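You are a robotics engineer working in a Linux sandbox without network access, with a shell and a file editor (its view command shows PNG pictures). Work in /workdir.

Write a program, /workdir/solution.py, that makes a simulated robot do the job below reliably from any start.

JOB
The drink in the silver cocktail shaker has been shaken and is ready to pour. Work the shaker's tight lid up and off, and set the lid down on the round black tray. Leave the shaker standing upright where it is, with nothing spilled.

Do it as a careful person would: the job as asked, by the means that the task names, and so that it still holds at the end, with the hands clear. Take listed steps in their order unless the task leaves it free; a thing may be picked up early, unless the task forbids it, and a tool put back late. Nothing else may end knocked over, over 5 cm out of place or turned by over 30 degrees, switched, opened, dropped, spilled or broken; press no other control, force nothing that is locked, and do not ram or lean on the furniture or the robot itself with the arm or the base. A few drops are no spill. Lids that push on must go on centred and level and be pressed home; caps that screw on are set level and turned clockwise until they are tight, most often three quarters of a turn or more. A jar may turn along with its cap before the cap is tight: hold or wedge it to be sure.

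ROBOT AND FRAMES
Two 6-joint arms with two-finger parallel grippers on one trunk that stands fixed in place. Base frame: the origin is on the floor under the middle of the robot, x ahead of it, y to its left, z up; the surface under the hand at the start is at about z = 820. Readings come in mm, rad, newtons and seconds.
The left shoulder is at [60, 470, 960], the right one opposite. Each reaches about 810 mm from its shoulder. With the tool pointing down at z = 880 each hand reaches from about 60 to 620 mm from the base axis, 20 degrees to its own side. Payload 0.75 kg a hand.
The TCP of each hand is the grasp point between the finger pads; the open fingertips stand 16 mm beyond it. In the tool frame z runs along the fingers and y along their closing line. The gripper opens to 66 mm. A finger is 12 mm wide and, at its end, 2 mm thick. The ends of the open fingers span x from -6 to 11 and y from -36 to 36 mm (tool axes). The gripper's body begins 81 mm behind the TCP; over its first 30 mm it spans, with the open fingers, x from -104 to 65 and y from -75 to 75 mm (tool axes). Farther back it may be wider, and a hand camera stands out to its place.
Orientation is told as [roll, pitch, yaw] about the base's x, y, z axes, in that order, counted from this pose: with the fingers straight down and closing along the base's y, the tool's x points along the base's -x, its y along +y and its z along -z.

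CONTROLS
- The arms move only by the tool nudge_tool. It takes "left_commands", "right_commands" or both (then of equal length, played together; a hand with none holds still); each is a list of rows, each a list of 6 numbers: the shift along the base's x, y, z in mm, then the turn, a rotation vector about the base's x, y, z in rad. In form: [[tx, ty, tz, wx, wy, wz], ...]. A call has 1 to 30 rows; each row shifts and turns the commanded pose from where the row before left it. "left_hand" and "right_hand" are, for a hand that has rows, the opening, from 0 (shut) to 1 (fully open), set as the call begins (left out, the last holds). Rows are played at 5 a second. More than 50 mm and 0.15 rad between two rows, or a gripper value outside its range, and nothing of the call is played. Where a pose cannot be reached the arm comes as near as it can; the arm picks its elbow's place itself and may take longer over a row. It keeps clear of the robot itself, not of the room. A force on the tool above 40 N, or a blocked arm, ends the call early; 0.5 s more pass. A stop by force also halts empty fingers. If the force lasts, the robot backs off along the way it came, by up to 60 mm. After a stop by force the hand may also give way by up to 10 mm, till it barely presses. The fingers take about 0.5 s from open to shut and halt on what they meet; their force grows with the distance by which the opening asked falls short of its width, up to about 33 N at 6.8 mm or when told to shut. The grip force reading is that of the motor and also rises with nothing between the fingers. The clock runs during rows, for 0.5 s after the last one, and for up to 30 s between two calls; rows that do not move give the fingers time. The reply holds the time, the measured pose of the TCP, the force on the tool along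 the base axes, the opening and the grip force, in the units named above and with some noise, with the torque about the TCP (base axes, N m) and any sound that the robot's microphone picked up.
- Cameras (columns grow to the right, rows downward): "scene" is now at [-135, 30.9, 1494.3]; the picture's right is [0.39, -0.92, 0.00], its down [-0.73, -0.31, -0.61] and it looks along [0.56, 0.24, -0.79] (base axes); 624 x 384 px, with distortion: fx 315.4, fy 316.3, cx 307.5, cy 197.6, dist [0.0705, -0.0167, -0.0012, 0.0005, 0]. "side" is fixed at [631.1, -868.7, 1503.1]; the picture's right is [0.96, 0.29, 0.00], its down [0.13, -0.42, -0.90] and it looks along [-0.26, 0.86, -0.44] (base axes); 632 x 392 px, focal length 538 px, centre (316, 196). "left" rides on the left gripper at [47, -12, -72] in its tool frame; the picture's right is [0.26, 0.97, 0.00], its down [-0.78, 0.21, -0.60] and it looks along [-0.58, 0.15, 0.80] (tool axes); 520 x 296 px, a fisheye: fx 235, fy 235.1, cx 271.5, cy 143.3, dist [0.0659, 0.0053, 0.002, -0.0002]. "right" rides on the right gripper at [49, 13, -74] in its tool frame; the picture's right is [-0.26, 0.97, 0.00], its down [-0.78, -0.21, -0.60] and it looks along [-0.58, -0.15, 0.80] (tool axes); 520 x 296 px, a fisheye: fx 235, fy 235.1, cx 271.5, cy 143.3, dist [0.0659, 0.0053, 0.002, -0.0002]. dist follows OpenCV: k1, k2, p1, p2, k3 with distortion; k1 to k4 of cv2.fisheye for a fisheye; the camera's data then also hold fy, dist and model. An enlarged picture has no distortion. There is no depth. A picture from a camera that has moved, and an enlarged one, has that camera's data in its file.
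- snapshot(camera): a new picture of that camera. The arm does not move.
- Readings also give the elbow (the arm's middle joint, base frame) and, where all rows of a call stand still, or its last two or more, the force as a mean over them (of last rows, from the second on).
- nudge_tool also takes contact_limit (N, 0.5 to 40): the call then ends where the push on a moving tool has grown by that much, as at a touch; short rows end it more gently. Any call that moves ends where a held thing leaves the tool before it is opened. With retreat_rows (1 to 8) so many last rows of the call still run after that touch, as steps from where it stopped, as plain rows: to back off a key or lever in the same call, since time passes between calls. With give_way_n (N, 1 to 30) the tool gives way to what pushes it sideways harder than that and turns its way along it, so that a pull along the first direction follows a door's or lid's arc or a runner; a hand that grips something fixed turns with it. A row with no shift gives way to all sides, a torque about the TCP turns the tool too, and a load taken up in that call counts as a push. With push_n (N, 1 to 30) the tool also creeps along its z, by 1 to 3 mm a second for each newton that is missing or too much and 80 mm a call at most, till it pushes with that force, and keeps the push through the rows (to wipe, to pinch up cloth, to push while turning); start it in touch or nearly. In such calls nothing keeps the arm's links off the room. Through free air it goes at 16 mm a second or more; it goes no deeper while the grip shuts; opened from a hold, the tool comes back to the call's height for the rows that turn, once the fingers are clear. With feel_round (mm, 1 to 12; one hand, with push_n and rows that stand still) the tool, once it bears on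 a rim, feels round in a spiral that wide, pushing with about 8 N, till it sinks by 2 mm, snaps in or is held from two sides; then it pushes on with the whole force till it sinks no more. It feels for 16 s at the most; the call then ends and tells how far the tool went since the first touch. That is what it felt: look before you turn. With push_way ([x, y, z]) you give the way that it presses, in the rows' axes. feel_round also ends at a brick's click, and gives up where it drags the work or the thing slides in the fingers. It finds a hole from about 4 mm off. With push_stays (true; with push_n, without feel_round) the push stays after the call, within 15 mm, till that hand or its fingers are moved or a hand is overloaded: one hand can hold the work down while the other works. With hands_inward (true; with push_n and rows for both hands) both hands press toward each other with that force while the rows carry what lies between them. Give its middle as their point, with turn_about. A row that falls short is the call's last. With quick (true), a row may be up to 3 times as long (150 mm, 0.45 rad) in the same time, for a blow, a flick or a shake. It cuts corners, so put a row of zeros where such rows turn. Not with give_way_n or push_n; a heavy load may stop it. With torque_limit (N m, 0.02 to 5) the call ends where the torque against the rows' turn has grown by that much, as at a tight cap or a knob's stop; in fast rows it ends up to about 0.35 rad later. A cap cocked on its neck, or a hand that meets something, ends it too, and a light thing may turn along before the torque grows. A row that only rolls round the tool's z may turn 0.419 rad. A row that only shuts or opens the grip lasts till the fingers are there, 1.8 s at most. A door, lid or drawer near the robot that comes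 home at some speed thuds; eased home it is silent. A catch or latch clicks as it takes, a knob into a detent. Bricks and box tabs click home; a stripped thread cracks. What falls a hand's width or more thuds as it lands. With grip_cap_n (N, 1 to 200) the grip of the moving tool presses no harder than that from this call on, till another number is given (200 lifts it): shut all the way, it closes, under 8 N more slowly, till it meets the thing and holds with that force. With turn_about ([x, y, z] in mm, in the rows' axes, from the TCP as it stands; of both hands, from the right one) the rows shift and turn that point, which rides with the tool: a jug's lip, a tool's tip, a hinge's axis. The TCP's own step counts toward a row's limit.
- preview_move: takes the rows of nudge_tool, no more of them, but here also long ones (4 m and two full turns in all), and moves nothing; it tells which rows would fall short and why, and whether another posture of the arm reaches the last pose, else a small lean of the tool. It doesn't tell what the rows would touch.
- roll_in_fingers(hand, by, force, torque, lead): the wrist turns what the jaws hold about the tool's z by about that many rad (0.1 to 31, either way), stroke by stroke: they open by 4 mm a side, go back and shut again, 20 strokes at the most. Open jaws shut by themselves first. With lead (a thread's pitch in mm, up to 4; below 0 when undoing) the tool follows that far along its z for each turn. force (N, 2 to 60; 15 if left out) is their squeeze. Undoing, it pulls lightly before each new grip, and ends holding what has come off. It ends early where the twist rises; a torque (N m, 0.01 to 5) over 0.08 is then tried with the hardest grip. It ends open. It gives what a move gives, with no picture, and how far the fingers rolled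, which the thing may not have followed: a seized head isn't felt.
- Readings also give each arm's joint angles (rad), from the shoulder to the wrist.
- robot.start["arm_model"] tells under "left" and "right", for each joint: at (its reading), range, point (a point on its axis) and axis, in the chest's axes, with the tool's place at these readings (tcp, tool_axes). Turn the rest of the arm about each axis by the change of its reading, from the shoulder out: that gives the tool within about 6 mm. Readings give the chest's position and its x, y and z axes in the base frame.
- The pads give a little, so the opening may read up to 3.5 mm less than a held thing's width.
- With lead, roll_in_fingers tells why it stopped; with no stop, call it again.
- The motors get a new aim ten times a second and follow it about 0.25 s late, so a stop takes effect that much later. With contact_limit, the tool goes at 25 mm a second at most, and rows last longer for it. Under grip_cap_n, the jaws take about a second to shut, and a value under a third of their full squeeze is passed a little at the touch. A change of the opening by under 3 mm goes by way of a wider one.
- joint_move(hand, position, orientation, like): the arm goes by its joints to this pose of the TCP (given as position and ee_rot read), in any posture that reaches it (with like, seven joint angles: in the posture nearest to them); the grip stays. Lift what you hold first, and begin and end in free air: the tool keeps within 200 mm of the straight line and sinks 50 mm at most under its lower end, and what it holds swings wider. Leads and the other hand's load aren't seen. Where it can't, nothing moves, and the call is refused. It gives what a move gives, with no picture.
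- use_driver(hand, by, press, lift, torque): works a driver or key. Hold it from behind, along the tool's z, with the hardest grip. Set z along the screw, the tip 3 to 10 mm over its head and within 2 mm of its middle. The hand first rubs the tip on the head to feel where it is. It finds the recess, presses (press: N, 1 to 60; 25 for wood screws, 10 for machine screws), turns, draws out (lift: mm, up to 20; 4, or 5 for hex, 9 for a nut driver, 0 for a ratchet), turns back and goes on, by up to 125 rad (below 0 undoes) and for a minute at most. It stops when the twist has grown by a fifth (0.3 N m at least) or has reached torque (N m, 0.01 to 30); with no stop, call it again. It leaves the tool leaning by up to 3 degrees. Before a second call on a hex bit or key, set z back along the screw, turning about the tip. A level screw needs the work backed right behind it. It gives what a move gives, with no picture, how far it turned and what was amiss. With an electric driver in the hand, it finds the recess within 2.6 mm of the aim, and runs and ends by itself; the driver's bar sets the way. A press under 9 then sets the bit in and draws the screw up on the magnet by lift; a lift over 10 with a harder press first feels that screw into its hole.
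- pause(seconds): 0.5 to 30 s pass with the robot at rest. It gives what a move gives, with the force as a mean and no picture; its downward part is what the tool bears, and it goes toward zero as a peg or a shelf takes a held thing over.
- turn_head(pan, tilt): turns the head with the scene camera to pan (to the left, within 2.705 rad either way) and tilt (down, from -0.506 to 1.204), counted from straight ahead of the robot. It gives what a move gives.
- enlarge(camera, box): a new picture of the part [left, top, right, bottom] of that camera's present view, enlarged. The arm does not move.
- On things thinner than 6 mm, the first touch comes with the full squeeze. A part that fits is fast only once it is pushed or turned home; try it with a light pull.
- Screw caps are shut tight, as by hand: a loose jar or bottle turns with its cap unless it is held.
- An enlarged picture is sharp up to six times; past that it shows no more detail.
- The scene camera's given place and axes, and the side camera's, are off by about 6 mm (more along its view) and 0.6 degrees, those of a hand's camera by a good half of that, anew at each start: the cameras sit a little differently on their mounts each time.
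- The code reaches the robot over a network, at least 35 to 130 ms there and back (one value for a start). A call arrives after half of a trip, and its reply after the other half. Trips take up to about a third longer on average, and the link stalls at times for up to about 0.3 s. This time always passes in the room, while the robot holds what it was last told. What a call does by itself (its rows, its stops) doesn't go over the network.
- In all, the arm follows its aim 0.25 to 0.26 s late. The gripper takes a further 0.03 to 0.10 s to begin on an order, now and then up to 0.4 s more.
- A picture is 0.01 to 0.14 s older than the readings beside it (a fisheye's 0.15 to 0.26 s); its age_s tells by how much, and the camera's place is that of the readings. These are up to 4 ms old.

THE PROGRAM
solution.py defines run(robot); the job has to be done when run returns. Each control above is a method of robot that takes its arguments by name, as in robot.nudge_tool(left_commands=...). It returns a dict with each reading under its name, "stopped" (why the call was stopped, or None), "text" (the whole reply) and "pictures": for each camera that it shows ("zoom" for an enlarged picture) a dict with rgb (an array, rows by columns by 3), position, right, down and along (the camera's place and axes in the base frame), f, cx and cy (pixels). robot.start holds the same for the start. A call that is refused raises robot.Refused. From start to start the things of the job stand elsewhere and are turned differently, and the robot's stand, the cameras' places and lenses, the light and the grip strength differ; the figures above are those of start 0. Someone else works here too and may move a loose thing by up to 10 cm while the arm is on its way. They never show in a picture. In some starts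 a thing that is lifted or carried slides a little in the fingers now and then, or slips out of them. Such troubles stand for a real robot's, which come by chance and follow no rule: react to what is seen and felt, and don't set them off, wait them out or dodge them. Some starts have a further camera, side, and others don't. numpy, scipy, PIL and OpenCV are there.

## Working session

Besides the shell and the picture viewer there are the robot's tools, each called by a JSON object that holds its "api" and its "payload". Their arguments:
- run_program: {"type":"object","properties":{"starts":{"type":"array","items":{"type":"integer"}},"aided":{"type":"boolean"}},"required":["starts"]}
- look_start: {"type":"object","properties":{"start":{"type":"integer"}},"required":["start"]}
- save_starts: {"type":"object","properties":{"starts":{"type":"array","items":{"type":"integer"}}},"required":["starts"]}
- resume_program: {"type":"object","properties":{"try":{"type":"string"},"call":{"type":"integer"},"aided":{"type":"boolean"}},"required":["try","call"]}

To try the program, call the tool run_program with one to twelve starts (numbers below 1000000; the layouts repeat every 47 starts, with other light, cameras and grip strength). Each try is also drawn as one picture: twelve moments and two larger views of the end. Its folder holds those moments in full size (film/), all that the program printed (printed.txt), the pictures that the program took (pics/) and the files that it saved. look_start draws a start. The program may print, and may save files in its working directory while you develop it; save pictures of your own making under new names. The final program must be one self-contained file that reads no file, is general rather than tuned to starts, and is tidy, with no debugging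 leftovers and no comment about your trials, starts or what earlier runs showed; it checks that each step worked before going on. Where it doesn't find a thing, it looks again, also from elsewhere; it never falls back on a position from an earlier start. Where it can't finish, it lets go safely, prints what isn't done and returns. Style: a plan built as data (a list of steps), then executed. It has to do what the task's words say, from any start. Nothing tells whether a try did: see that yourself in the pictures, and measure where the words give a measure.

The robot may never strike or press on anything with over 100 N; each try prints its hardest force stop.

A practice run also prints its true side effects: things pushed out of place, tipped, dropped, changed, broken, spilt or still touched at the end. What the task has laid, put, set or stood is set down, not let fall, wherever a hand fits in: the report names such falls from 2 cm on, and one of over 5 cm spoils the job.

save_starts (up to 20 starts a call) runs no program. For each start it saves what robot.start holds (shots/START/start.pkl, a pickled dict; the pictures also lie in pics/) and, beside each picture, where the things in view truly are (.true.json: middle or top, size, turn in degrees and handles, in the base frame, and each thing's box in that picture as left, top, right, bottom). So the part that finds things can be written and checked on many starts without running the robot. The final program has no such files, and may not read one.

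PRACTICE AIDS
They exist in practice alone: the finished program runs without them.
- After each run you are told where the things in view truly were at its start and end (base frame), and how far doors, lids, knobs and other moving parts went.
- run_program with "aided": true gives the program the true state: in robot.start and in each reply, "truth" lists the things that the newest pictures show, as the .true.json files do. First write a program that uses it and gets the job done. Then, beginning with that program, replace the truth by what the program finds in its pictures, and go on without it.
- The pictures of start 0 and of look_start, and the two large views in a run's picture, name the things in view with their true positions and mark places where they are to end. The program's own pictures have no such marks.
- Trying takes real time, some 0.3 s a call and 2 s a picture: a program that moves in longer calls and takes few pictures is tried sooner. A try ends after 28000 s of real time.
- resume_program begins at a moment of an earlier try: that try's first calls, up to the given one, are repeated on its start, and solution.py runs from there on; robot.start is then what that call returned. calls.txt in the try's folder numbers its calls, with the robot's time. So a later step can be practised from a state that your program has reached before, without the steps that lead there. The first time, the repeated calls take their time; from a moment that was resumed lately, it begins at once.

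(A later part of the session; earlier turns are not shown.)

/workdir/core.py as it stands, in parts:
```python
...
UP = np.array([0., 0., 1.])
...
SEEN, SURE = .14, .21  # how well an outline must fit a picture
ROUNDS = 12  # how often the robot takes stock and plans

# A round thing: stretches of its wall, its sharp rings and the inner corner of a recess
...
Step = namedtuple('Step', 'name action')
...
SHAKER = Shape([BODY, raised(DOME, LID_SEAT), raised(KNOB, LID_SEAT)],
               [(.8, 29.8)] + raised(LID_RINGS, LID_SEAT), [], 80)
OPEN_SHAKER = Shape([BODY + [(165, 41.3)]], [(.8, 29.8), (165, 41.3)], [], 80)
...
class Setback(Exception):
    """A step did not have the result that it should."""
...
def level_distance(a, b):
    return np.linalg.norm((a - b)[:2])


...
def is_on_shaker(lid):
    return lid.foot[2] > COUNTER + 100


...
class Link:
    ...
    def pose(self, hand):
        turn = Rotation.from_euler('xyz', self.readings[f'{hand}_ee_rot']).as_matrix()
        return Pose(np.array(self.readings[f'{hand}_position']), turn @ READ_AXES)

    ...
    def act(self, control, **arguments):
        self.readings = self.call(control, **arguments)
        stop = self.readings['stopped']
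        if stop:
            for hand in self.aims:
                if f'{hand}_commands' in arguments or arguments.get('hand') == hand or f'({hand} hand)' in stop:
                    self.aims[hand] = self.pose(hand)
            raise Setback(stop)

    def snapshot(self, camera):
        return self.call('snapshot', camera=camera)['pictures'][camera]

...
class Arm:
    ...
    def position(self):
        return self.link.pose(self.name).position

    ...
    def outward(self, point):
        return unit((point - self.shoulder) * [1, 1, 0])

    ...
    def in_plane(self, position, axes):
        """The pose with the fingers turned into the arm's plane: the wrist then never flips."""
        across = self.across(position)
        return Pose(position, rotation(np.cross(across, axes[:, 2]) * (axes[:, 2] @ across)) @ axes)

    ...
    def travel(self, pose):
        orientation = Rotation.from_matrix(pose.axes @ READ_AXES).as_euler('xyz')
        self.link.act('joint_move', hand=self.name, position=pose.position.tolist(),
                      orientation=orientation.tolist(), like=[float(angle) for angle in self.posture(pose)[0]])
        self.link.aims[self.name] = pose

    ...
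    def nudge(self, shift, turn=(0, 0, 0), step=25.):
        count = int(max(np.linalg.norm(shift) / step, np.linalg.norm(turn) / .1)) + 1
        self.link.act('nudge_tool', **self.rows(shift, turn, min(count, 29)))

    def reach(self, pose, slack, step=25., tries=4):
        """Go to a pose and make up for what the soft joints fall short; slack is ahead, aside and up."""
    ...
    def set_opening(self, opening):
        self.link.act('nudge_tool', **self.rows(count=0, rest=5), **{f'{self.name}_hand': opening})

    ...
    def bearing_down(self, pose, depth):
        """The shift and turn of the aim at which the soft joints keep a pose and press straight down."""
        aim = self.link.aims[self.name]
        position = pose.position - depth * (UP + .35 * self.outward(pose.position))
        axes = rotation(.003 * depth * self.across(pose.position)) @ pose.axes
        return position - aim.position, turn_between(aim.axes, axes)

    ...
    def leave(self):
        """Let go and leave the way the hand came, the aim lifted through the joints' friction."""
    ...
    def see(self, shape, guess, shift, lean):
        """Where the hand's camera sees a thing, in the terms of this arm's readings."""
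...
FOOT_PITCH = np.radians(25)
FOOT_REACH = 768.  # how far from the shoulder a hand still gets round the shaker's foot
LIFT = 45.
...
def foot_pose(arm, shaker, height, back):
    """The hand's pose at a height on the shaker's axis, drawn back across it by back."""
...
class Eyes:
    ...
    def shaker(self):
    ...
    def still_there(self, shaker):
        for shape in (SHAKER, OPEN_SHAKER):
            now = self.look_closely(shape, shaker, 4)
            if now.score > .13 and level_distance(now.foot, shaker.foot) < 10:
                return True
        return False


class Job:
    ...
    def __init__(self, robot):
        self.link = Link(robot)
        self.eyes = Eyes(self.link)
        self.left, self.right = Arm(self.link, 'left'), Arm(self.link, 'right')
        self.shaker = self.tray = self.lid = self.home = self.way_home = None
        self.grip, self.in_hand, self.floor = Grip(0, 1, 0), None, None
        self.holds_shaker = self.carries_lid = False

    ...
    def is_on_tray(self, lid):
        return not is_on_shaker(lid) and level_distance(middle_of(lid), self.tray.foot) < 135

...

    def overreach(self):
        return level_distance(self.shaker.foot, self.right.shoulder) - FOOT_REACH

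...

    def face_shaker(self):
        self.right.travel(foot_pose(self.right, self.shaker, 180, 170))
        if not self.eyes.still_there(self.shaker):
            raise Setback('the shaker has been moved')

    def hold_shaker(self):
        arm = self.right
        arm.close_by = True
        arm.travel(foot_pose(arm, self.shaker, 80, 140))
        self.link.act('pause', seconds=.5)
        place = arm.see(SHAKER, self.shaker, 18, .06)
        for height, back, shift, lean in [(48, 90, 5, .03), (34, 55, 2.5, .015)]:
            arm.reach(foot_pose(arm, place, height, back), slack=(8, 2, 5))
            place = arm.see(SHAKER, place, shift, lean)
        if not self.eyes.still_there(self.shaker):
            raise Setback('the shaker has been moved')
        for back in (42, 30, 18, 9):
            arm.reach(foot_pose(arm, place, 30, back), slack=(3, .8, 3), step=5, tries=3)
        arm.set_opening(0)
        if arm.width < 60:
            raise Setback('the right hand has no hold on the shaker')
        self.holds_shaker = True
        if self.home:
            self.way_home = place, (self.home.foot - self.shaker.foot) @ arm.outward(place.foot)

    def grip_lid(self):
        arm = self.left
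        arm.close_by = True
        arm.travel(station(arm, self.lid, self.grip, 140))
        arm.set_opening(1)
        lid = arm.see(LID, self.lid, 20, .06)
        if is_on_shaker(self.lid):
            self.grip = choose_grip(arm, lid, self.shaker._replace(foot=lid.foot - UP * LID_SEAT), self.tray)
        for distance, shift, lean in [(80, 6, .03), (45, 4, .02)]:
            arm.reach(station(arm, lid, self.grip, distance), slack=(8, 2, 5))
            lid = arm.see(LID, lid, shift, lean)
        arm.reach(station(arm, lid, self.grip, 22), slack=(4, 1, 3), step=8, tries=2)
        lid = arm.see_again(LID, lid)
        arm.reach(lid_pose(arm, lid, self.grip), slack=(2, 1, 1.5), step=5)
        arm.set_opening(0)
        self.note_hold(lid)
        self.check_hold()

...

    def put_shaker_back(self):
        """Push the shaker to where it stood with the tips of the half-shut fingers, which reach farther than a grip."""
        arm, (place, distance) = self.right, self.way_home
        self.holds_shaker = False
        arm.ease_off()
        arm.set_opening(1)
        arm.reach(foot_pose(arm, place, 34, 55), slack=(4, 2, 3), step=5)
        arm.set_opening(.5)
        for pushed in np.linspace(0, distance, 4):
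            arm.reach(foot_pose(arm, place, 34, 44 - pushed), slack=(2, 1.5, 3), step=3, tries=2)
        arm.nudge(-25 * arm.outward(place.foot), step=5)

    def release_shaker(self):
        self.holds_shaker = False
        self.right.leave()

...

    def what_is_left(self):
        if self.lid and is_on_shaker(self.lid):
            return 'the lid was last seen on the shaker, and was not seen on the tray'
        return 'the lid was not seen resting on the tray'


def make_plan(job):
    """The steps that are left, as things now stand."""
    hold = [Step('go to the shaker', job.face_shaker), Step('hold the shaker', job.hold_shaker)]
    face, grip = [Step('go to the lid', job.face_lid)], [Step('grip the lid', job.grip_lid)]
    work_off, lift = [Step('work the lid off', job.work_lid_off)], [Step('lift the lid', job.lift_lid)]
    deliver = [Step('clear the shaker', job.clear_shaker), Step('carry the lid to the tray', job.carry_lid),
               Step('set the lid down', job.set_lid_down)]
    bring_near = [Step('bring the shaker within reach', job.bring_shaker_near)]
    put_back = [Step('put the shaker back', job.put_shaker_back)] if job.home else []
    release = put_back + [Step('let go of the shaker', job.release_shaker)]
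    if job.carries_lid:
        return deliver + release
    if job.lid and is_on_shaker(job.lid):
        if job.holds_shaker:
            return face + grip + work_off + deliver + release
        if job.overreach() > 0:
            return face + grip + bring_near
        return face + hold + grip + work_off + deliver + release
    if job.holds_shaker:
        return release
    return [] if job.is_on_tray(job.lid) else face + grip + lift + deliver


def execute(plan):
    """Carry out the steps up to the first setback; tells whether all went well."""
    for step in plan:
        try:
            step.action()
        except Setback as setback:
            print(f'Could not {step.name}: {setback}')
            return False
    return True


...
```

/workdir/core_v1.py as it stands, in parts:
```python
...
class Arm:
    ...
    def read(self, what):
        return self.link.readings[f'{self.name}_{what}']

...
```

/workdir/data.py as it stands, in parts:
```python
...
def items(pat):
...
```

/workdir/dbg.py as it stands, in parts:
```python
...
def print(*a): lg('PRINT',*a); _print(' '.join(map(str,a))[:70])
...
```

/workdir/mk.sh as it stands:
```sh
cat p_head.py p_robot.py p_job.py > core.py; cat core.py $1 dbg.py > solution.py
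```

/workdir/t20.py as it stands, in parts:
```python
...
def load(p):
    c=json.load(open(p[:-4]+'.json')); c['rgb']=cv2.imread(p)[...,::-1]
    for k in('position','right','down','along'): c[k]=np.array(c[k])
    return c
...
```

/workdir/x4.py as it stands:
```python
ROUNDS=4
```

```bash
cd /workdir && for s in 31 78; do echo "== $s"; sed -n '/===== bring_shaker_near/,/===== take_stock/p;/===== put_shaker_back/,/===== take_stock/p' runs/031_start$s/log.txt | paste -sd' ' | sed 's/ \[\([0-9]*\)\] /\n[\1] /g; s/ =====/\n=====/g; s/nudge_tool//g; s/  */ /g' | cut -c1-230; done; python summ.py 'runs/031_*'
```

```text
== 31
===== bring_shaker_near
[22] t=36.2 l c[-1. 0.7 6. ] p[ 570.7 140.7 1035.2] F[-9.3 6.8 -5.4] w31.7 g33.3 q[ 1. 26. -2.]
[23] t=37.4 l c[-1. 0.7 6. ] p[ 569.5 141.3 1035.6] F[-10.7 8. -7.7] w31.7 g33.6 q[ 0. 27. -1.] T shaker[573.0, 143.0, 903.0] y-110.0 t0 er lid[573.0, 143.0, 1005.0] y-110.0 t0
[24] t=38.6 l c[-1. 0.7 6. ] p[ 568.5 141.8 1035.7] F[-9.3 6.7 -8.9] w31.7 g32.9 q[ 0. 28. -1.] T shaker[571.0, 145.0, 903.0] y-110.0 t0 er lid[572.0, 144.0, 1005.0] y-110.0 t0
[25] t=39.7 l c[-1. 0.7 6. ] p[ 568.3 142.1 1037.6] F[ -7.3 6.2 -10.3] w31.7 g32.8 q[ 0. 29. -1.] T shaker[570.0, 145.0, 905.0] y-110.0 t1 er lid[571.0, 144.0, 1007.0] y-110.0 t1
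[26] t=40.9 l c[-1. 0.7 6. ] p[ 568.2 142.1 1040.3] F[ -5.1 3.8 -10. ] w31.7 g32.7 q[ 0. 30. -2.] T shaker[569.0, 146.0, 907.0] y-110.0 t1 er lid[571.0, 144.0, 1009.0] y-110.0 t1
[27] t=42.1 l c[-1. 0.7 6. ] p[ 567.1 142.5 1041. ] F[ -0.9 2.2 -11.4] w31.7 g32.8 q[ 0. 31. -1.] T shaker[567.0, 147.0, 908.0] y-110.0 t2 er lid[570.0, 145.0, 1010.0] y-110.0 t2
[28] t=43.2 l c[-1. 0.7 6. ] p[ 566.5 142.4 1043.1] F[ 0.9 -0.2 -12.8] w31.7 g32.4 q[ 0. 32. -1.] T shaker[566.0, 147.0, 910.0] y-110.0 t2 er lid[569.0, 145.0, 1012.0] y-110.0 t2
[29] t=44.4 l c[-1. 0.7 6. ] p[ 566.7 142.3 1047.3] F[ 5.2 -3.8 -12.5] w31.7 g32.6 q[ 0. 33. -1.] T shaker[566.0, 148.0, 914.0] y-110.0 t2 er lid[569.0, 145.0, 1016.0] y-110.0 t2
[30] t=47.8 l c[-20.8 -31.2 -2.2] p[ 547. 110. 1049.2] F[ 18.5 -12.9 -2.7] w31.7 g33.2 q[-1. 28. 2.] T shaker[551.0, 109.0, 916.0] y-112.0 t2 er lid[551.0, 112.0, 1018.0] y-112.0 t2
[31] t=52.3 l c[ 3.6 -2.8 -54.9] p[ 546. 110.3 1036. ] F[0. 0.4 9.1] w31.7 g32.7 q[-0. 25. 1.] T shaker[549.0, 109.0, 903.0] y-112.0 t1 er lid[549.0, 112.0, 1005.0] y-112.0 t1
[32] t=53.5 l c[ 0.7 -0.9 6.9] p[ 546.3 109.6 1035.8] F[-2.6 0.8 4.9] w31.7 g32.7 q[ 0. 25. 0.] T shaker[549.0, 109.0, 903.0] y-113.0 t1 er lid[550.0, 111.0, 1005.0] y-113.0 t1
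[33] t=56.1 l c[0. 0. 0.] p[ 546.1 109.4 1035.9] F[-0.3 0.6 -0.6] w66.0 g0.0 q[ 0. 25. 0.] T shaker[548.0, 107.0, 903.0] y-113.0 t0 er lid[548.0, 107.0, 1005.0] y-113.0 t0
[34] t=57.1 l c[ 1.8 -2.2 5.9] p[ 546.5 108.4 1036.6] F[-12.7 8.4 -1.4] w66.0 g0.0 q[ 0. 24. 0.]
[35] t=59.2 l c[-19.7 14.5 27.3] p[ 533.2 118.5 1049.3] F[ 14.3 -13. -0.1] w66.0 g0.1 q[ 0. 26. 0.]
[36] t=60.8 l c[-55.1 40.5 49.8] p[ 479.6 158.2 1104.8] F[13.1 -9.1 2.6] w66.0 g0.0 q[ 0. 31. 0.]
===== stand_back
===== take_stock
===== put_shaker_back
[136] t=209.6 r c[ 4.2 5. 14.4] p[536.6 121. 881.4] F[-16. -17.1 0.7] w64.6 g33.1 q[2. 0. 0.] T shaker[551.0, 120.0, 921.0] y-105.0 t2 er lid[556.0, 458.0, 852.0] y-76.0 t0
[137] t=211.1 r c[0. 0. 0.] p[536.9 121.5 882.9] F[-11.9 -13.8 1.4] w66.1 g0.3 q[1. 0. 1.] T shaker[557.0, 125.0, 915.0] y-105.0 t9 er lid[556.0, 458.0, 852.0] y-76.0 t0
[138] t=214.5 r c[-35.8 -45.6 -27.6] p[498.8 75.8 845.5] F[12.2 17.5 -8.2] w66.1 g0.0 q[ -0. -10. 2.] T shaker[544.0, 106.0, 903.0] y-104.0 t0 er lid[556.0, 458.0, 852.0] y-76.0 t0
[139] t=215.7 r c[0. 0. 9.8] p[500.2 76.4 857.3] F[11.7 16.3 -9.3] w66.1 g0.1 q[ -1. -10. 2.]
[140] t=217.5 r c[0. 0. 0.] p[499.6 75.6 856.4] F[11.2 17.1 -8.2] w33.0 g0.0 q[ -1. -10. 3.]
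[141] t=219.2 r c[ 8.4 8.9 -0.9] p[508.9 86.5 878.7] F[-14.6 -15.1 3.6] w33.4 g0.8 q[-2. -8. 3.] T shaker[551.0, 111.0, 903.0] y-104.0 t0 er lid[556.0, 458.0, 852.0] y-76.0 t0
[142] t=221.6 r c[ -1.3 -1.7 -23.2] p[508.1 84.1 857.1] F[-13.3 -14.9 4.4] w33.2 g0.1 q[ 1. -8. 1.] T shaker[551.0, 111.0, 903.0] y-103.0 t0 er lid[556.0, 458.0, 852.0] y-76.0 t0
[143] t=223.4 r c[ 9. 11.7 -1.3] p[517.7 95.2 854.4] F[-15.6 -16.6 5.1] w33.0 g0.5 q[ 2. -4. -0.] T shaker[557.0, 118.0, 903.0] y-104.0 t0 er lid[556.0, 458.0, 852.0] y-76.0 t0
[144] t=225.1 r c[ 8.5 11.8 1.6] p[528.1 105. 854.3] F[-16.9 -18.6 5. ] w33.0 g0.7 q[ 3. -1. -2.] T shaker[566.0, 130.0, 903.0] y-105.0 t0 er lid[556.0, 458.0, 852.0] y-76.0 t0
[145] t=226.1 r c[-2.1 1.7 0. ] p[527.5 107. 854.4] F[-15. -15.3 5.1] w33.1 g0.2 q[ 4. -1. -3.] T shaker[566.0, 132.0, 903.0] y-106.0 t0 er lid[556.0, 458.0, 852.0] y-76.0 t0
[146] t=227.9 r c[ 7.8 11.3 1.9] p[531.6 120.8 854.7] F[-15.3 -23.9 4.8] w33.1 g0.6 q[-3. 3. 5.] T shaker[572.0, 143.0, 903.0] y-106.0 t0 er lid[556.0, 458.0, 852.0] y-76.0 t0
[147] t=229.0 r c[ 3.5 -2.8 0. ] p[533.2 119. 854.9] F[-16.2 -22.1 4.4] w33.1 g0.5 q[-3. 3. 4.]
[148] t=230.0 r c[ 1.6 -1.3 0. ] p[535.1 117.9 855. ] F[-19.1 -21.2 3.8] w32.9 g1.1 q[0. 3. 1.]
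[149] t=231.8 r c[-15.7 -19.5 0. ] p[520.2 98.9 843.2] F[14.1 20.3 -4.1] w32.9 g0.0 q[-4. -3. 5.]
===== release_shaker
[150] t=233.3 r c[ 3.9 8.9 19.5] p[524.5 103. 856. ] F[-4. -4.4 -1.8] w32.9 g0.0 q[ 3. -4. -1.]
[151] t=235.1 r c[0. 0. 0.] p[525. 103.5 858.2] F[-1.2 -2.3 -1.4] w66.2 g0.1 q[ 3. -5. -1.]
[152] t=236.1 r c[ 6.1 6.2 21. ] p[530.3 112. 881.8] F[-4.7 -5.7 -0.1] w66.2 g0.1 q[-0. -6. 3.]
[153] t=238.0 r c[-16.1 -19.1 20.7] p[514.5 93.7 892. ] F[15.7 18.5 -8.7] w66.2 g0.0 q[ 0. -9. 3.]
[154] t=239.6 r c[-45. -53.5 31.5] p[471.1 40.9 931.1] F[12.7 13.3 -6.7] w66.2 g0.1 q[ 1. -17. 2.]
===== stand_back
===== take_stock
== 78
===== bring_shaker_near
[22] t=37.4 l c[-1. 0.6 6. ] p[ 571.4 140.7 1036. ] F[-10.3 6.9 -3. ] w31.9 g32.5 q[-1. 27. -0.] T shaker[573.0, 143.0, 903.0] y-111.0 t0 er lid[573.0, 143.0, 1005.0] y-111.0 t0
[23] t=38.6 l c[-1. 0.6 6. ] p[ 570.3 141.2 1035.8] F[-10.9 7.5 -6.3] w31.9 g31.7 q[-1. 28. -0.] T shaker[572.0, 144.0, 903.0] y-111.0 t0 er lid[572.0, 144.0, 1005.0] y-111.0 t0
[24] t=39.8 l c[-1. 0.6 6. ] p[ 569.8 141.8 1036.2] F[-8.8 7.9 -7.1] w31.9 g32.0 q[-1. 29. -0.] T shaker[571.0, 145.0, 903.0] y-111.0 t1 er lid[571.0, 145.0, 1005.0] y-111.0 t1
[25] t=41.0 l c[-1. 0.6 6. ] p[ 569.1 141.8 1038.4] F[ -7. 5.3 -10.2] w31.9 g32.0 q[-1. 30. -0.] T shaker[569.0, 146.0, 905.0] y-111.0 t1 er lid[571.0, 145.0, 1007.0] y-111.0 t1
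[26] t=42.2 l c[-1. 0.6 6. ] p[ 568.9 142.3 1040.5] F[ -4.1 2.7 -12.3] w31.9 g32.8 q[-1. 31. -0.] T shaker[568.0, 147.0, 907.0] y-111.0 t1 er lid[570.0, 146.0, 1009.0] y-111.0 t1
[27] t=43.5 l c[-1. 0.6 6. ] p[ 568.4 142.3 1043.2] F[ -2.7 2.5 -11.5] w31.9 g31.9 q[-1. 32. -0.] T shaker[568.0, 147.0, 910.0] y-111.0 t2 er lid[570.0, 146.0, 1012.0] y-111.0 t2
[28] t=44.6 l c[-1. 0.6 6. ] p[ 568.3 142.5 1046.3] F[ -1.1 0.1 -11.7] w31.9 g32.1 q[-1. 33. -0.] T shaker[567.0, 148.0, 913.0] y-111.0 t2 er lid[570.0, 146.0, 1015.0] y-111.0 t2
[29] t=49.1 l c[-29.8 -42.9 -0.4] p[ 539.9 99. 1046.3] F[ 18.9 -15. -2.1] w31.9 g32.1 q[ 0. 28. 2.] T shaker[541.0, 96.0, 913.0] y-114.0 t3 er lid[542.0, 101.0, 1015.0] y-114.0 t3
[30] t=53.3 l c[ 3.4 -2.7 -50.3] p[ 538.5 98. 1036.5] F[ 2. -1.2 9.4] w31.9 g32.1 q[-1. 26. 3.] T shaker[539.0, 97.0, 904.0] y-114.0 t2 er lid[541.0, 100.0, 1006.0] y-114.0 t2
[31] t=54.5 l c[ 0.3 -2.3 6.6] p[ 538.9 97.5 1036.6] F[-4.2 4.1 3.9] w31.9 g31.8 q[-1. 25. 3.]
[32] t=56.3 l c[0. 0. 0.] p[ 538.7 97.2 1035.1] F[-9.4 8.4 -2.6] w65.9 g0.1 q[-1. 26. 3.] T shaker[538.0, 94.0, 903.0] y-114.0 t0 er lid[538.0, 94.0, 1005.0] y-114.0 t0
[33] t=57.3 l c[ 1.9 -2.1 4.6] p[ 539.3 95.4 1037.5] F[-11.9 10.5 -1.9] w65.9 g0.1 q[-1. 25. 3.]
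[34] t=59.5 l c[-19.5 14.6 27.6] p[ 525.3 105.9 1049.4] F[ 14.7 -10.4 -0.3] w65.9 g0.0 q[-1. 28. 3.]
[35] t=61.1 l c[-54.7 40.8 50.6] p[ 470.6 144.7 1104.8] F[ 12.2 -10.6 2.2] w65.9 g0.0 q[-1. 33. 3.]
===== stand_back
===== take_stock
===== put_shaker_back
[106] t=166.3 r c[-0.8 1.5 0.2] p[520.2 100.4 852.1] F[-5. -6.6 8. ] w64.6 g32.4 q[-4. -5. 6.] T shaker[538.0, 96.0, 903.0] y-113.0 t0 er lid[563.0, 495.0, 852.0] y-73.0 t0
[107] t=168.8 r c[0. 0. 0.] p[520.3 100.3 852. ] F[ 3.7 3. -1.7] w65.9 g0.1 q[-3. -5. 5.]
[108] t=171.6 r c[-28.5 -36.2 3.9] p[490.9 63.3 844.5] F[11.4 15. -2.1] w65.9 g0.1 q[ -1. -14. 3.] T shaker[538.0, 95.0, 903.0] y-112.0 t0 er lid[563.0, 495.0, 852.0] y-73.0 t0
[109] t=173.0 r c[ 0. 0. 11.4] p[489.6 61.6 842.7] F[10.8 12.6 -8. ] w65.9 g0.0 q[ -1. -13. 2.]
[110] t=174.4 r c[ 0. 0. 13.2] p[489.7 61.1 851.5] F[ 6.7 10.4 -9.6] w65.9 g0.0 q[ -1. -11. 2.]
[111] t=175.4 r c[0. 0. 4.4] p[489.3 61.7 856.3] F[13.4 15.6 -8.5] w65.9 g0.1 q[ -1. -13. 2.]
[112] t=177.2 r c[0. 0. 0.] p[490.2 60.8 857.1] F[11.4 15.1 -8.4] w33.3 g0.0 q[ -0. -13. 1.]
[113] t=179.2 r c[ 8.5 11.8 -0.9] p[499.3 73.1 878.2] F[-13. -14.3 4.1] w33.4 g0.4 q[ 0. -11. 1.] T shaker[541.0, 98.0, 903.0] y-115.0 t0 er lid[563.0, 495.0, 852.0] y-73.0 t0
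[114] t=181.7 r c[ 0. 0. -22.] p[499.7 73.2 858.5] F[-12.2 -14.8 4.7] w32.9 g0.1 q[ 1. -11. 1.]
[115] t=183.9 r c[11.7 15.1 -1.8] p[512.2 88.6 855.1] F[-13.8 -15.2 5.2] w32.9 g0.1 q[ 2. -8. -0.] T shaker[553.0, 111.0, 903.0] y-117.0 t0 er lid[563.0, 495.0, 852.0] y-73.0 t0
[116] t=186.1 r c[11.9 15.4 2.1] p[524.7 102.9 857. ] F[-15.5 -19.5 5.9] w33.1 g0.4 q[-1. -3. 2.] T shaker[564.0, 126.0, 903.0] y-116.0 t0 er lid[563.0, 495.0, 852.0] y-73.0 t0
[117] t=188.3 r c[12. 16.8 0.7] p[535.1 121.8 857.1] F[-16.8 -23.7 6.4] w33.1 g0.1 q[-3. 4. 4.] T shaker[576.0, 144.0, 903.0] y-117.0 t0 er lid[563.0, 495.0, 852.0] y-73.0 t0
[118] t=189.3 r c[ 2. -1.6 0. ] p[536.8 120.1 857.2] F[-14.4 -18.2 4.3] w32.8 g0.4 q[-0. 4. 2.] T shaker[576.0, 144.0, 903.0] y-116.0 t0 er lid[563.0, 495.0, 852.0] y-73.0 t0
[119] t=191.3 r c[-15.7 -19.5 0. ] p[521. 102.3 843.2] F[15.6 21. -3.7] w32.8 g0.0 q[-0. -3. 2.]
===== release_shaker
[120] t=192.9 r c[ -1.3 0.6 -20.2] p[521.3 101.6 843.9] F[-7. -9.3 6.7] w32.8 g0.0 q[-1. -3. 3.]
[121] t=195.1 r c[0. 0. 0.] p[521.4 101.5 843.9] F[-0.6 -1.2 -0.7] w65.9 g0.0 q[-0. -3. 2.]
[122] t=196.1 r c[1.7 0.8 6.7] p[521.4 103.1 845.7] F[-4.9 -7.6 5. ] w65.9 g0.0 q[-3. -4. 5.]
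[123] t=198.1 r c[-16. -19.2 21.6] p[505.3 81.6 842.5] F[15.7 17.2 -6.6] w65.9 g0.1 q[-0. -8. 2.]
[124] t=199.7 r c[-44.8 -53.7 33.9] p[461. 28.9 880.5] F[11. 12.9 -6.8] w65.9 g0.2 q[ 0. -15. 2.]
===== stand_back
===== take_stock
031_start31 S[548 107] [44.3  3.4]t0 [3.4 6.8]t0 [43.   4.9]t0 dyaw7 lid-tray[-21. -24.  20.]t0 pop[5] heard[]
    fits 23 30 14 26 28 23 23 18 21 32 18 26 21 22 22 24 24 28 26 23 23 24 13 25 27 25 23 24 21 27 29 12 41 30
        # stopped in row 5 (left hand): the held thing left the tool; the commanded pose is now the measured one
    ===== SETBACK in work_lid_off stopped in row 5 (left hand): the held thing left the tool; the commanded pose is now the measured one
031_start78 S[538  94] [60.7  4.2]t0 [1.5 1.3]t0 [62.7  3.3]t0 dyaw-2 lid-tray[-14.  13.  20.]t0 pop[6] heard[]
    fits 25 30 13 28 27 25 21 19 23 32 16 27 21 23 21 23 28 27 24 20 21 16 21 31 12 41 29
```

```bash
cd /workdir && sed -n '/===== hold_shaker/,/===== put_shaker_back/p' runs/031_start31/log.txt | grep -vE '>> look|snapshot|enlarge|>> fit|>> search' | paste -sd' ' | sed 's/ \[\([0-9]*\)\] /\n[\1] /g; s/ =====/\n=====/g; s/nudge_tool//g; s/  */ /g; s/ g[0-9.]* q\[[^]]*\]//g; s/ y-[0-9.]* / /g' | cut -c1-260 | awk '/work_lid_off/{p=1} /===== grip_lid/{p=0} /===== set_lid_down/{p=0} p'
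```

```text
===== work_lid_off
[75] t=119.0 r c[ 0.2 -8.4 -22.9] p[529. 113.1 851.9] F[3. 4. 7.4] w63.5 T shaker[545.0, 114.0, 903.0] t0 er lid[545.0, 114.0, 1005.0] t0
[76] t=120.1 l c[-1. 0.7 6. ] p[ 541.5 112.5 1033.5] F[-5.7 2.2 -2.1] w32.0 r c[-0.4 -0.5 -2. ] p[529.4 112.6 851.7] F[-4.2 -6. 9. ] w63.5
[77] t=121.3 l c[-1. 0.7 6. ] p[ 541. 112.8 1033.6] F[-5.1 2.7 -5.8] w32.0 r c[-0.4 -0.5 -2. ] p[528.3 113.2 851.8] F[-2.6 -2.4 8.8] w63.5
[78] t=122.5 l c[-1. 0.7 6. ] p[ 540.3 113.5 1033.9] F[-5.3 4. -8.1] w32.0 r c[-0.4 -0.5 -2. ] p[528.7 113. 851.8] F[ 6.1 8.6 11.2] w63.5 T shaker[544.0, 114.0, 903.0] t1 er lid[544.0, 115.0, 1005.0] t1
[79] t=123.7 HEARD pop l c[-1. 0.7 6. ] p[ 540.5 112.9 1037.9] F[-1.9 2. -8.9] w32.0 r c[-0.4 -0.5 -2. ] p[527.8 112.9 850.4] F[ 0.3 -1.2 10. ] w63.5 T shaker[545.0, 113.0, 903.0] t0 er lid[544.0, 115.0, 1009.0] t1
[80] t=124.8 l c[-1. 0.7 6. ] p[ 540.2 113.2 1039.1] F[ 1.2 -2.4 -9.7] w32.0 r c[-0.4 -0.5 -2. ] p[528.6 111.9 850.4] F[14.3 18.2 9.3] w63.1 T shaker[545.0, 113.0, 903.0] t0 er lid[544.0, 115.0, 1010.0] t1
[81] t=126.0 l c[-1. 0.7 6. ] p[ 539.9 113. 1041.8] F[ 3.3 -2.9 -10.5] w32.0 r c[-0.4 -0.5 -2. ] p[528.5 111.8 850.1] F[16.1 19.3 10.1] w63.1 T shaker[544.0, 113.0, 903.0] t0 er lid[543.0, 115.0, 1013.0] t0
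[82] t=128.4 STOP=stopped in row 5 (left hand): the held thing left the tool; the commanded pose is now the measured one l c[ 1.8 -0.8 36.7] p[ 543.8 112.8 1083.1] F[-2.7 2.5 -2.6] w0.2 T shaker[544.0, 113.0, 903.0] t0 er lid[549.0, 109.0, 1009.0] t7 # stopped
===== SETBACK in work_lid_off stopped in row 5 (left hand): the held thing left the tool; the commanded pose is now the measured one PRINT Could not work the lid off: stopped in row 5 (left hand): the held thing left the tool; the commanded pose is now the mea
===== stand_back
[83] t=129.6 l c[ 1.7 -1.2 6. ] p[ 544.3 112.1 1084.7] F[-7.9 5.7 -6.3] w0.2
[84] t=131.6 l c[0. 0. 0.] p[ 544.7 111.7 1086.3] F[-5.5 5.2 -4.7] w65.8
[85] t=132.5 l c[ 2.6 -2.3 9.2] p[ 546.5 109.3 1092.8] F[-7.9 5.1 -4.2] w65.8
[86] t=134.7 l c[-19.5 14.6 27.8] p[ 532.1 120. 1115.8] F[ 14.9 -12.2 3.5] w65.8
[87] t=136.3 l c[-54.5 40.8 51.3] p[ 479.4 159.7 1172.3] F[ 13.3 -10.4 6.9] w65.8
===== take_stock
[88] joint_move t=137.8 l c[ 390. 470. 1160.] p[ 395. 468.3 1153. ] F[ 8.8 -1.2 6.1] w65.8 T shaker[544.0, 113.0, 903.0] t0 er lid[549.0, 108.0, 1009.0] t7
===== face_lid >> grip 47.5 1 0 cost 0.01 lid [549.5 107.3 966.9] [11. -7. 99.]
[91] joint_move t=144.4 l c[ 324.8 273. 1160. ] p[ 328.5 272.6 1152. ] F[ 9.1 -5.3 8.2] w65.8
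[92] joint_move t=145.5 l c[ 404.9 213.4 1095.9] p[ 402. 216.5 1089.2] F[-8. 7.6 -4.4] w65.8
===== work_lid_off
[105] t=164.1 r c[1.5 1.6 9.1] p[528.6 110.8 849.4] F[-7.8 -9. -3.5] w63.1
[106] t=165.3 l c[-1. 0.7 6. ] p[ 549. 103.3 1037.6] F[-9.2 6.7 -4.9] w31.5 r c[-0.4 -0.5 -2. ] p[529. 110.3 849.4] F[ 1.2 -0.4 -2.1] w63.1 T shaker[544.0, 113.0, 903.0] t0 er lid[549.0, 109.0, 1009.0] t8
[107] t=166.4 l c[-1. 0.7 6. ] p[ 548. 104.1 1038.4] F[-9.9 6.4 -6.6] w31.5 r c[-0.4 -0.5 -2. ] p[528.2 110.8 849.3] F[-4.3 -3.8 -1.9] w63.1 T shaker[544.0, 113.0, 903.0] t0 er lid[547.0, 110.0, 1010.0] t8
[108] t=167.6 l c[-1. 0.7 6. ] p[ 547.7 104.3 1041.1] F[-5.7 4.8 -7.4] w31.5 r c[-0.4 -0.5 -2. ] p[528.5 110.4 849.3] F[-8.3 -7.4 0.1] w63.1 T shaker[544.0, 113.0, 903.0] t0 er lid[547.0, 110.0, 1012.0] t8
[109] t=168.8 l c[-1. 0.7 6. ] p[ 547. 104.5 1044. ] F[-5.4 3.3 -7.7] w31.5 r c[-0.4 -0.5 -2. ] p[528.2 110.2 849. ] F[ 0.6 2. -1.6] w63.1 T shaker[544.0, 113.0, 903.0] t0 er lid[546.0, 111.0, 1015.0] t9
[110] t=169.9 l c[-1. 0.7 6. ] p[ 546.9 104.5 1047.9] F[-3.4 2.1 -8.9] w31.5 r c[-0.4 -0.5 -2. ] p[528.3 110.4 849. ] F[5.4 3.4 0. ] w63.1 T shaker[544.0, 113.0, 903.0] t0 er lid[546.0, 111.0, 1019.0] t9
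[111] t=171.3 l c[ 2.6 -1.5 34.5] p[ 548.3 104.1 1092.1] F[-11.2 6.8 -8.7] w31.5 T shaker[544.0, 113.0, 903.0] t0 er lid[548.0, 110.0, 1063.0] t8
[112] t=173.6 r c[ 5.4 6.4 25.7] p[533. 114.9 863.5] F[ 1.3 1.7 -1.7] w64.6 T shaker[547.0, 116.0, 903.0] t0 er lid[548.0, 110.0, 1064.0] t8
===== clear_shaker
[114] t=176.7 l c[ 3.4 108.2 0. ] p[ 555.9 209.7 1084.3] F[18. -9.5 4.1] w31.5 T shaker[547.0, 116.0, 903.0] t0 er lid[555.0, 217.0, 1055.0] t11
===== carry_lid
[115] t=179.9 l c[ 0.5 244.5 -126.7] p[549.3 456.7 976.9] F[3.6 0.8 4.8] w31.5 T shaker[547.0, 116.0, 903.0] t0 er lid[551.0, 458.0, 947.0] t3
[116] t=180.8 l c[0. 0. 0.] p[547.5 457.7 974.8] F[-12.4 0.2 -2.9] w31.5 T shaker[547.0, 116.0, 903.0] t0 er lid[548.0, 459.0, 945.0] t2
```

```bash
cd /workdir && python - <<'E'
import pickle,glob,numpy as np
np.set_printoptions(precision=1,suppress=True,linewidth=200)
for d in sorted(glob.glob('runs/0[23]*_start*')):
    try: L=pickle.load(open(d+'/log.pkl','rb'))['log']
    except Exception: continue
    M=[(i,n,k,r) for i,(n,k,r) in enumerate(L) if 'right_force' in r]
    for j,(i,n,k,r) in enumerate(M):
        if r.get('stopped') and 'right_commands' not in k and k.get('hand')!='right' and r['right_width']<65.3:
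            print(d[5:],i+1,r['stopped'][:70],' | '.join(f"{np.array(m[3]['right_force'])} z{m[3]['right_position'][2]}" for m in M[j-1:j+3]))
E
```

```text
031_start31 82 stopped in row 5 (left hand): the held thing left the tool; the comman [16.1 19.3 10.1] z850.1 | [-0.1 -0.9 -1.2] z849.2 | [-3.6 -4.1 -0.7] z849.3 | [-3.2 -3.  -1.2] z849.3
```

```bash
cd /workdir && python - <<'E'
import pickle,glob,numpy as np,collections
np.set_printoptions(precision=1,suppress=True,linewidth=200)
C=collections.Counter(); import re
for d in sorted(glob.glob('runs/0*_start*')):
    try: L=pickle.load(open(d+'/log.pkl','rb')); L=L['log'] if isinstance(L,dict) else L
    except Exception: continue
    try: M=[(i,n,k,r) for i,(n,k,r) in enumerate(L) if 'right_force' in r]
    except Exception: continue
    for j,(i,n,k,r) in enumerate(M):
        if r.get('stopped'):
            C[re.sub(r'[\d.]+','N',r['stopped'])[:200]]+=1
            for h in('left','right'):
                if h+'_commands' not in k and k.get('hand')!=h:
                    print(d[5:],i+1,'idle',h,r['stopped'][17:50],' | '.join(f"{np.array(m[3][h+'_force'])} z{m[3][h+'_position'][2]}" for m in M[j-1:j+2]))
for k,v in C.items(): print(v,k)
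E
```

```text
011_start9 57 idle right (left hand): the held thing left  [-6.4 -3.3 14.1] z856.9 | [ 0.3 -0.2  1.6] z855.2
012_start9 15 idle right (left hand): the held thing left  [-3.9 -2.1 10.3] z855.0 | [ 0.6 -0.4  0.9] z855.3
014_start3 44 idle right (left hand): the held thing left  [-6.1 -5.2 13.8] z854.5 | [-0.3 -1.2  2.4] z854.6 | [-1.3 -1.4  1. ] z854.6
017_start28 47 idle right (left hand): the held thing left  [-10.8 -14.8  10.3] z845.3 | [3.1 5.9 0.7] z845.4 | [2.6 2.2 1.5] z845.4
019_start10 55 idle right (left hand): the held thing left  [-0.1 -0.4 -0.5] z1154.2 | [1.6 1.2 3.1] z1154.2 | [1.6 0.3 3.2] z1153.9
022_start18 50 idle left (right hand): the force on the to [-1.5  2.6  0.1] z1031.5 | [ 3.6 -3.6  2.1] z1033.2 | [-6.5 13.4 -9.4] z1033.5
022_start26 41 idle left (right hand): the force on the to [  6.1 -10.4   3.7] z1025.4 | [-8.  13.6 -3.6] z1026.3 | [-15.3  24.8  -8.2] z1026.6
024_start4 47 idle left (left hand): the held thing left  [-2.   0.2 -9. ] z1072.7 | [ 0.8 -2.9  2.1] z1073.1 | [ 1.9 -1.   6.9] z1059.6
024_start4 180 idle right (left hand): the force on the too [ 0.4 -0.3  0. ] z1155.0 | [-0.5 -0.7  0.1] z1155.0 | [ 1.2 -0.2  0.5] z1155.0
024_start4 206 idle right (left hand): the force on the too [0.4 0.4 0.4] z1155.1 | [-0.1  0.2  0.7] z1155.1 | [1.3 0.7 0.1] z1155.1
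025_start20 102 idle right (left hand): the held thing left  [ 0.2 -0.5  0.7] z1154.4 | [0.9 0.  2.6] z1154.4 | [0.4 0.6 1.6] z1154.4
025_start4 278 idle right (left hand): the force on the too [ 1.1 -0.1  0.6] z1155.2 | [0.4 0.4 0. ] z1155.2 | [ 0.6 -0.6 -0.8] z1155.2
027_start10 59 idle left (left hand): the held thing left  [-0.8  1.3 -9.6] z1072.4 | [-0.3 -1.3  0.2] z1073.0 | [-3.1  3.2 -1. ] z1076.7
027_start20 124 idle right (left hand): the held thing left  [ 1.1  0.1 -0.3] z1154.3 | [1.4 0.7 1.8] z1154.3 | [0.6 0.6 1.5] z1154.3
031_start31 82 idle right (left hand): the held thing left  [16.1 19.3 10.1] z850.1 | [-0.1 -0.9 -1.2] z849.2 | [-3.6 -4.1 -0.7] z849.3
10 stopped in row N (left hand): the held thing left the tool; the commanded pose is now the measured one
4 stopped in row N (left hand): the force on the tool passed its limit at N N (the readings are from after the stop); the commanded pose is now the measured one
7 stopped in row N (right hand): the force on the tool passed its limit at N N (the readings are from after the stop); the commanded pose is now the measured one
```

```bash
cd /workdir && python - <<'E'
def sub(fn,a,b):
    s=open(fn).read(); assert s.count(a)==1,(fn,a,s.count(a)); open(fn,'w').write(s.replace(a,b))
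def between(fn,a,b,new):
    s=open(fn).read(); i=s.index(a); j=s.index(b,i); open(fn,'w').write(s[:i]+new+s[j:])
H,R,J='p_head.py','p_robot.py','p_job.py'
between(R,"        stop = self.readings['stopped']","    def snapshot",'''        stop = self.readings['stopped']
        if stop:
            for hand in self.aims:
                moved = f'{hand}_commands' in arguments or arguments.get('hand') == hand
                if moved or f'({hand} hand)' in stop or 'left the tool' in stop:
                    self.aims[hand] = self.pose(hand)
            raise Setback(stop)

''')
sub(J,"FOOT_REACH = 768.","FOOT_REACH = 775.")
sub(J,"        self.shaker = self.tray = self.lid = self.home = self.way_home = None\n","        self.shaker = self.tray = self.lid = self.home = None\n        self.overreach = 0.\n")
between(J,"    def overreach(self):","    def grip_lid(self):",'''    def face_shaker(self):
        self.right.travel(foot_pose(self.right, self.shaker, 180, 170))
        if not self.eyes.still_there(self.shaker):
            raise Setback('the shaker has been moved')

    def approach_shaker(self, shape):
        """Bring the right hand up to the shaker's foot; gives the shaker's place as that hand sees it."""
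        arm = self.right
        arm.close_by = True
        arm.travel(foot_pose(arm, self.shaker, 80, 140))
        self.link.act('pause', seconds=.5)
        place = arm.see(shape, self.shaker, 18, .06)
        for height, back, shift, lean in [(48, 90, 5, .03), (34, 55, 2.5, .015)]:
            if level_distance(place.foot, arm.shoulder) - back > FOOT_REACH:
                break
            arm.reach(foot_pose(arm, place, height, back), slack=(8, 2, 5))
            place = arm.see(shape, place, shift, lean)
        if not self.eyes.still_there(self.shaker):
            raise Setback('the shaker has been moved')
        return place

    def hold_shaker(self):
        arm = self.right
        place = self.approach_shaker(SHAKER)
        self.overreach = level_distance(place.foot, arm.shoulder) - FOOT_REACH
        if self.overreach > 0:
            raise Setback('the shaker stands too far from the right arm')
        for back in (42, 30, 18, 9):
            arm.reach(foot_pose(arm, place, 30, back), slack=(3, .8, 3), step=5, tries=3)
        arm.set_opening(0)
        if arm.width < 60:
            raise Setback('the right hand has no hold on the shaker')
        self.holds_shaker = True

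    def bring_shaker_near(self):
        """Raise the shaker a little by its tight lid and stand it where the right hand reaches its foot."""
        arm, start = self.left, self.link.pose('left')
        goal = start.position - (self.overreach + 10) * self.right.outward(self.shaker.foot)
        self.home, self.overreach = self.home or self.shaker, 0.
        for _ in range(12):
            arm.nudge(6 * UP - 1.2 * arm.outward(start.position), step=4)
            if arm.position[2] > start.position[2] + 7:
                break
        else:
            raise Setback('the shaker does not rise')
        arm.reach(arm.in_plane(goal + 8 * UP, start.axes), slack=(5, 4, 5), step=3, tries=2)
        standing = arm.in_plane(np.r_[arm.position[:2], goal[2]], start.axes)
        for depth in (0, 8, 16, 24):
            arm.nudge(*arm.bearing_down(standing, depth), step=3)
            if arm.position[2] < goal[2] + 1.5:
                break
        arm.leave()

    def way_home(self):
        """How far the shaker still stands from the place that the robot took it from."""
        return (self.home.foot - self.shaker.foot) @ self.right.outward(self.home.foot) if self.home else 0.

    def put_shaker_back(self):
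        """Push its foot with the tips of the half-shut fingers, which reach farther than a grip does."""
        arm = self.right
        place = self.approach_shaker(OPEN_SHAKER)
        arm.set_opening(.5)
        for pushed in np.linspace(0, self.way_home(), 4):
            arm.reach(foot_pose(arm, place, 34, 44 - pushed), slack=(2, 1.5, 3), step=3, tries=2)
        arm.leave()

''')
between(J,"    def put_shaker_back(self):\n        \"\"\"Push the shaker to where","    def release_shaker(self):","")
between(J,"    def what_is_left(self):","def execute(plan):",'''    def what_is_left(self):
        if self.lid and self.is_on_tray(self.lid) and self.way_home() > ASTRAY:
            return 'the shaker is not back where it stood'
        return 'the lid was not seen resting on the tray'


def make_plan(job):
    """The steps that are left, as things now stand."""
    to_shaker = Step('go to the shaker', job.face_shaker)
    to_lid = Step('go to the lid', job.face_lid)
    hold = Step('hold the shaker', job.hold_shaker)
    grip = Step('grip the lid', job.grip_lid)
    work_off = Step('work the lid off', job.work_lid_off)
    deliver = [Step('clear the shaker', job.clear_shaker), Step('carry the lid to the tray', job.carry_lid),
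               Step('set the lid down', job.set_lid_down)]
    release = Step('let go of the shaker', job.release_shaker)
    if job.carries_lid:
        return [*deliver, release]
    if job.lid and is_on_shaker(job.lid):
        if job.holds_shaker:
            return [to_lid, grip, work_off, *deliver, release]
        if job.overreach > 0:
            return [to_lid, grip, Step('bring the shaker within reach', job.bring_shaker_near)]
        return [to_lid, to_shaker, hold, grip, work_off, *deliver, release]
    if job.holds_shaker:
        return [release]
    if not job.is_on_tray(job.lid):
        return [to_lid, grip, Step('lift the lid', job.lift_lid), *deliver]
    if job.way_home() > ASTRAY:
        return [to_shaker, Step('put the shaker back', job.put_shaker_back)]
    return []


''')
sub(H,"ROUNDS = 12  # how often the robot takes stock and plans\n","ASTRAY = 12.  # how far the shaker may end from where it stood\nROUNDS = 12  # how often the robot takes stock and plans\n")
E
echo 'ROUNDS=8' > x4.py; sh mk.sh x4.py; python -c "import solution"; grep -c "def put_shaker_back" core.py
```

```text
1
```

{"api": "run_program", "payload": {"starts": [31,125,172,8], "aided": true}}

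```text
start 31: the program ran to its end; ended at 259 s after 178 calls; force stops 0; side effects: none; picture: runs/032_start31/film.png
truly, at the start (base frame, mm): cocktail shaker middle [574.0, 143.0, 903.0], turned -111.0 degrees; round tray middle [577.0, 482.0, 832.0], turned -176.0 degrees; shaker lid middle [574.0, 143.0, 1005.0], turned -111.0 degrees
truly, at the end (base frame, mm): cocktail shaker middle [568.0, 152.0, 903.0], turned -105.0 degrees; round tray middle [577.0, 482.0, 832.0], turned -176.0 degrees; shaker lid middle [552.0, 458.0, 852.0], turned -74.0 degrees; sugar glass middle [480.0, 740.0, 855.0], turned -90.0 degrees; bar spoon middle [655.0, -440.0, 824.0], turned -88.0 degrees
truly, parts that move: right glass cupboard door turns from 0 (shut) to 108 (open) degrees: 0 at the start, 0 to 0 on the way, 0 at the end
Could not hold the shaker: the shaker stands too far from the right ar
Done: the lid rests on the tray and the shaker stands open.

start 125: the program ran to its end; ended at 283 s after 180 calls; force stops 0; side effects: none; picture: runs/032_start125/film.png
truly, at the start (base frame, mm): cocktail shaker middle [574.0, 143.0, 903.0], turned -111.0 degrees; round tray middle [577.0, 482.0, 832.0], turned -176.0 degrees; shaker lid middle [574.0, 143.0, 1005.0], turned -111.0 degrees
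truly, at the end (base frame, mm): cocktail shaker middle [576.0, 147.0, 903.0], turned -105.0 degrees; round tray middle [577.0, 482.0, 832.0], turned -176.0 degrees; shaker lid middle [688.0, 469.0, 853.0], turned -144.0 degrees; shot glass middle [685.0, 200.0, 850.0], turned -90.0 degrees; sugar glass middle [480.0, 740.0, 855.0], turned -90.0 degrees; teaspoon middle [625.0, 740.0, 827.0], turned -10.0 degrees; cocktail glass middle [770.0, 740.0, 890.0], turned -90.0 degrees; shot glass middle [685.0, 120.0, 850.0], turned -90.0 degrees; bar spoon middle [655.0, -440.0, 824.0], turned -88.0 degrees
truly, parts that move: right glass cupboard door turns from 0 (shut) to 108 (open) degrees: 0 at the start, 0 to 0 on the way, 0 at the end
Could not hold the shaker: the shaker stands too far from the right ar
Could not clear the shaker: stopped in row 6 (left hand): the held thi
Done: the lid rests on the tray and the shaker stands open.

start 172: the program ran to its end; ended at 263 s after 181 calls; force stops 0; side effects: none; picture: runs/032_start172/film.png
truly, at the start (base frame, mm): cocktail shaker middle [574.0, 143.0, 903.0], turned -111.0 degrees; round tray middle [577.0, 482.0, 832.0], turned -176.0 degrees; shaker lid middle [574.0, 143.0, 1005.0], turned -111.0 degrees
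truly, at the end (base frame, mm): cocktail shaker middle [574.0, 148.0, 903.0], turned -106.0 degrees; round tray middle [577.0, 482.0, 832.0], turned -176.0 degrees; shaker lid middle [554.0, 484.0, 852.0], turned -71.0 degrees; sugar glass middle [480.0, 740.0, 855.0], turned -90.0 degrees; bar spoon middle [655.0, -440.0, 824.0], turned -88.0 degrees
truly, parts that move: right glass cupboard door turns from 0 (shut) to 108 (open) degrees: 0 at the start, 0 to 0 on the way, 0 at the end; ice bucket handle turns from 93 (shut) to -93 (open) degrees: 93 at the start, 93 to 93 on the way, 93 at the end
Could not hold the shaker: the shaker stands too far from the right ar
Done: the lid rests on the tray and the shaker stands open.

start 8: the program ran to its end; ended at 137 s after 90 calls; force stops 0; side effects: none; picture: runs/032_start8/film.png
truly, at the start (base frame, mm): cocktail shaker middle [430.0, 186.0, 903.0], turned 147.0 degrees; round tray middle [529.0, 463.0, 832.0], turned -177.0 degrees; shaker lid middle [430.0, 186.0, 1005.0], turned 147.0 degrees
truly, at the end (base frame, mm): cocktail shaker middle [424.0, 194.0, 903.0], turned 157.0 degrees; round tray middle [529.0, 463.0, 832.0], turned -177.0 degrees; shaker lid middle [520.0, 475.0, 852.0], turned -167.0 degrees; bar spoon middle [605.0, -440.0, 824.0], turned -88.0 degrees; sugar glass middle [430.0, 727.0, 855.0], turned -90.0 degrees; muddler middle [665.0, -420.0, 834.0], turned -93.0 degrees; jigger middle [630.0, -685.0, 864.0], turned -90.0 degrees
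Done: the lid rests on the tray and the shaker stands open.
```

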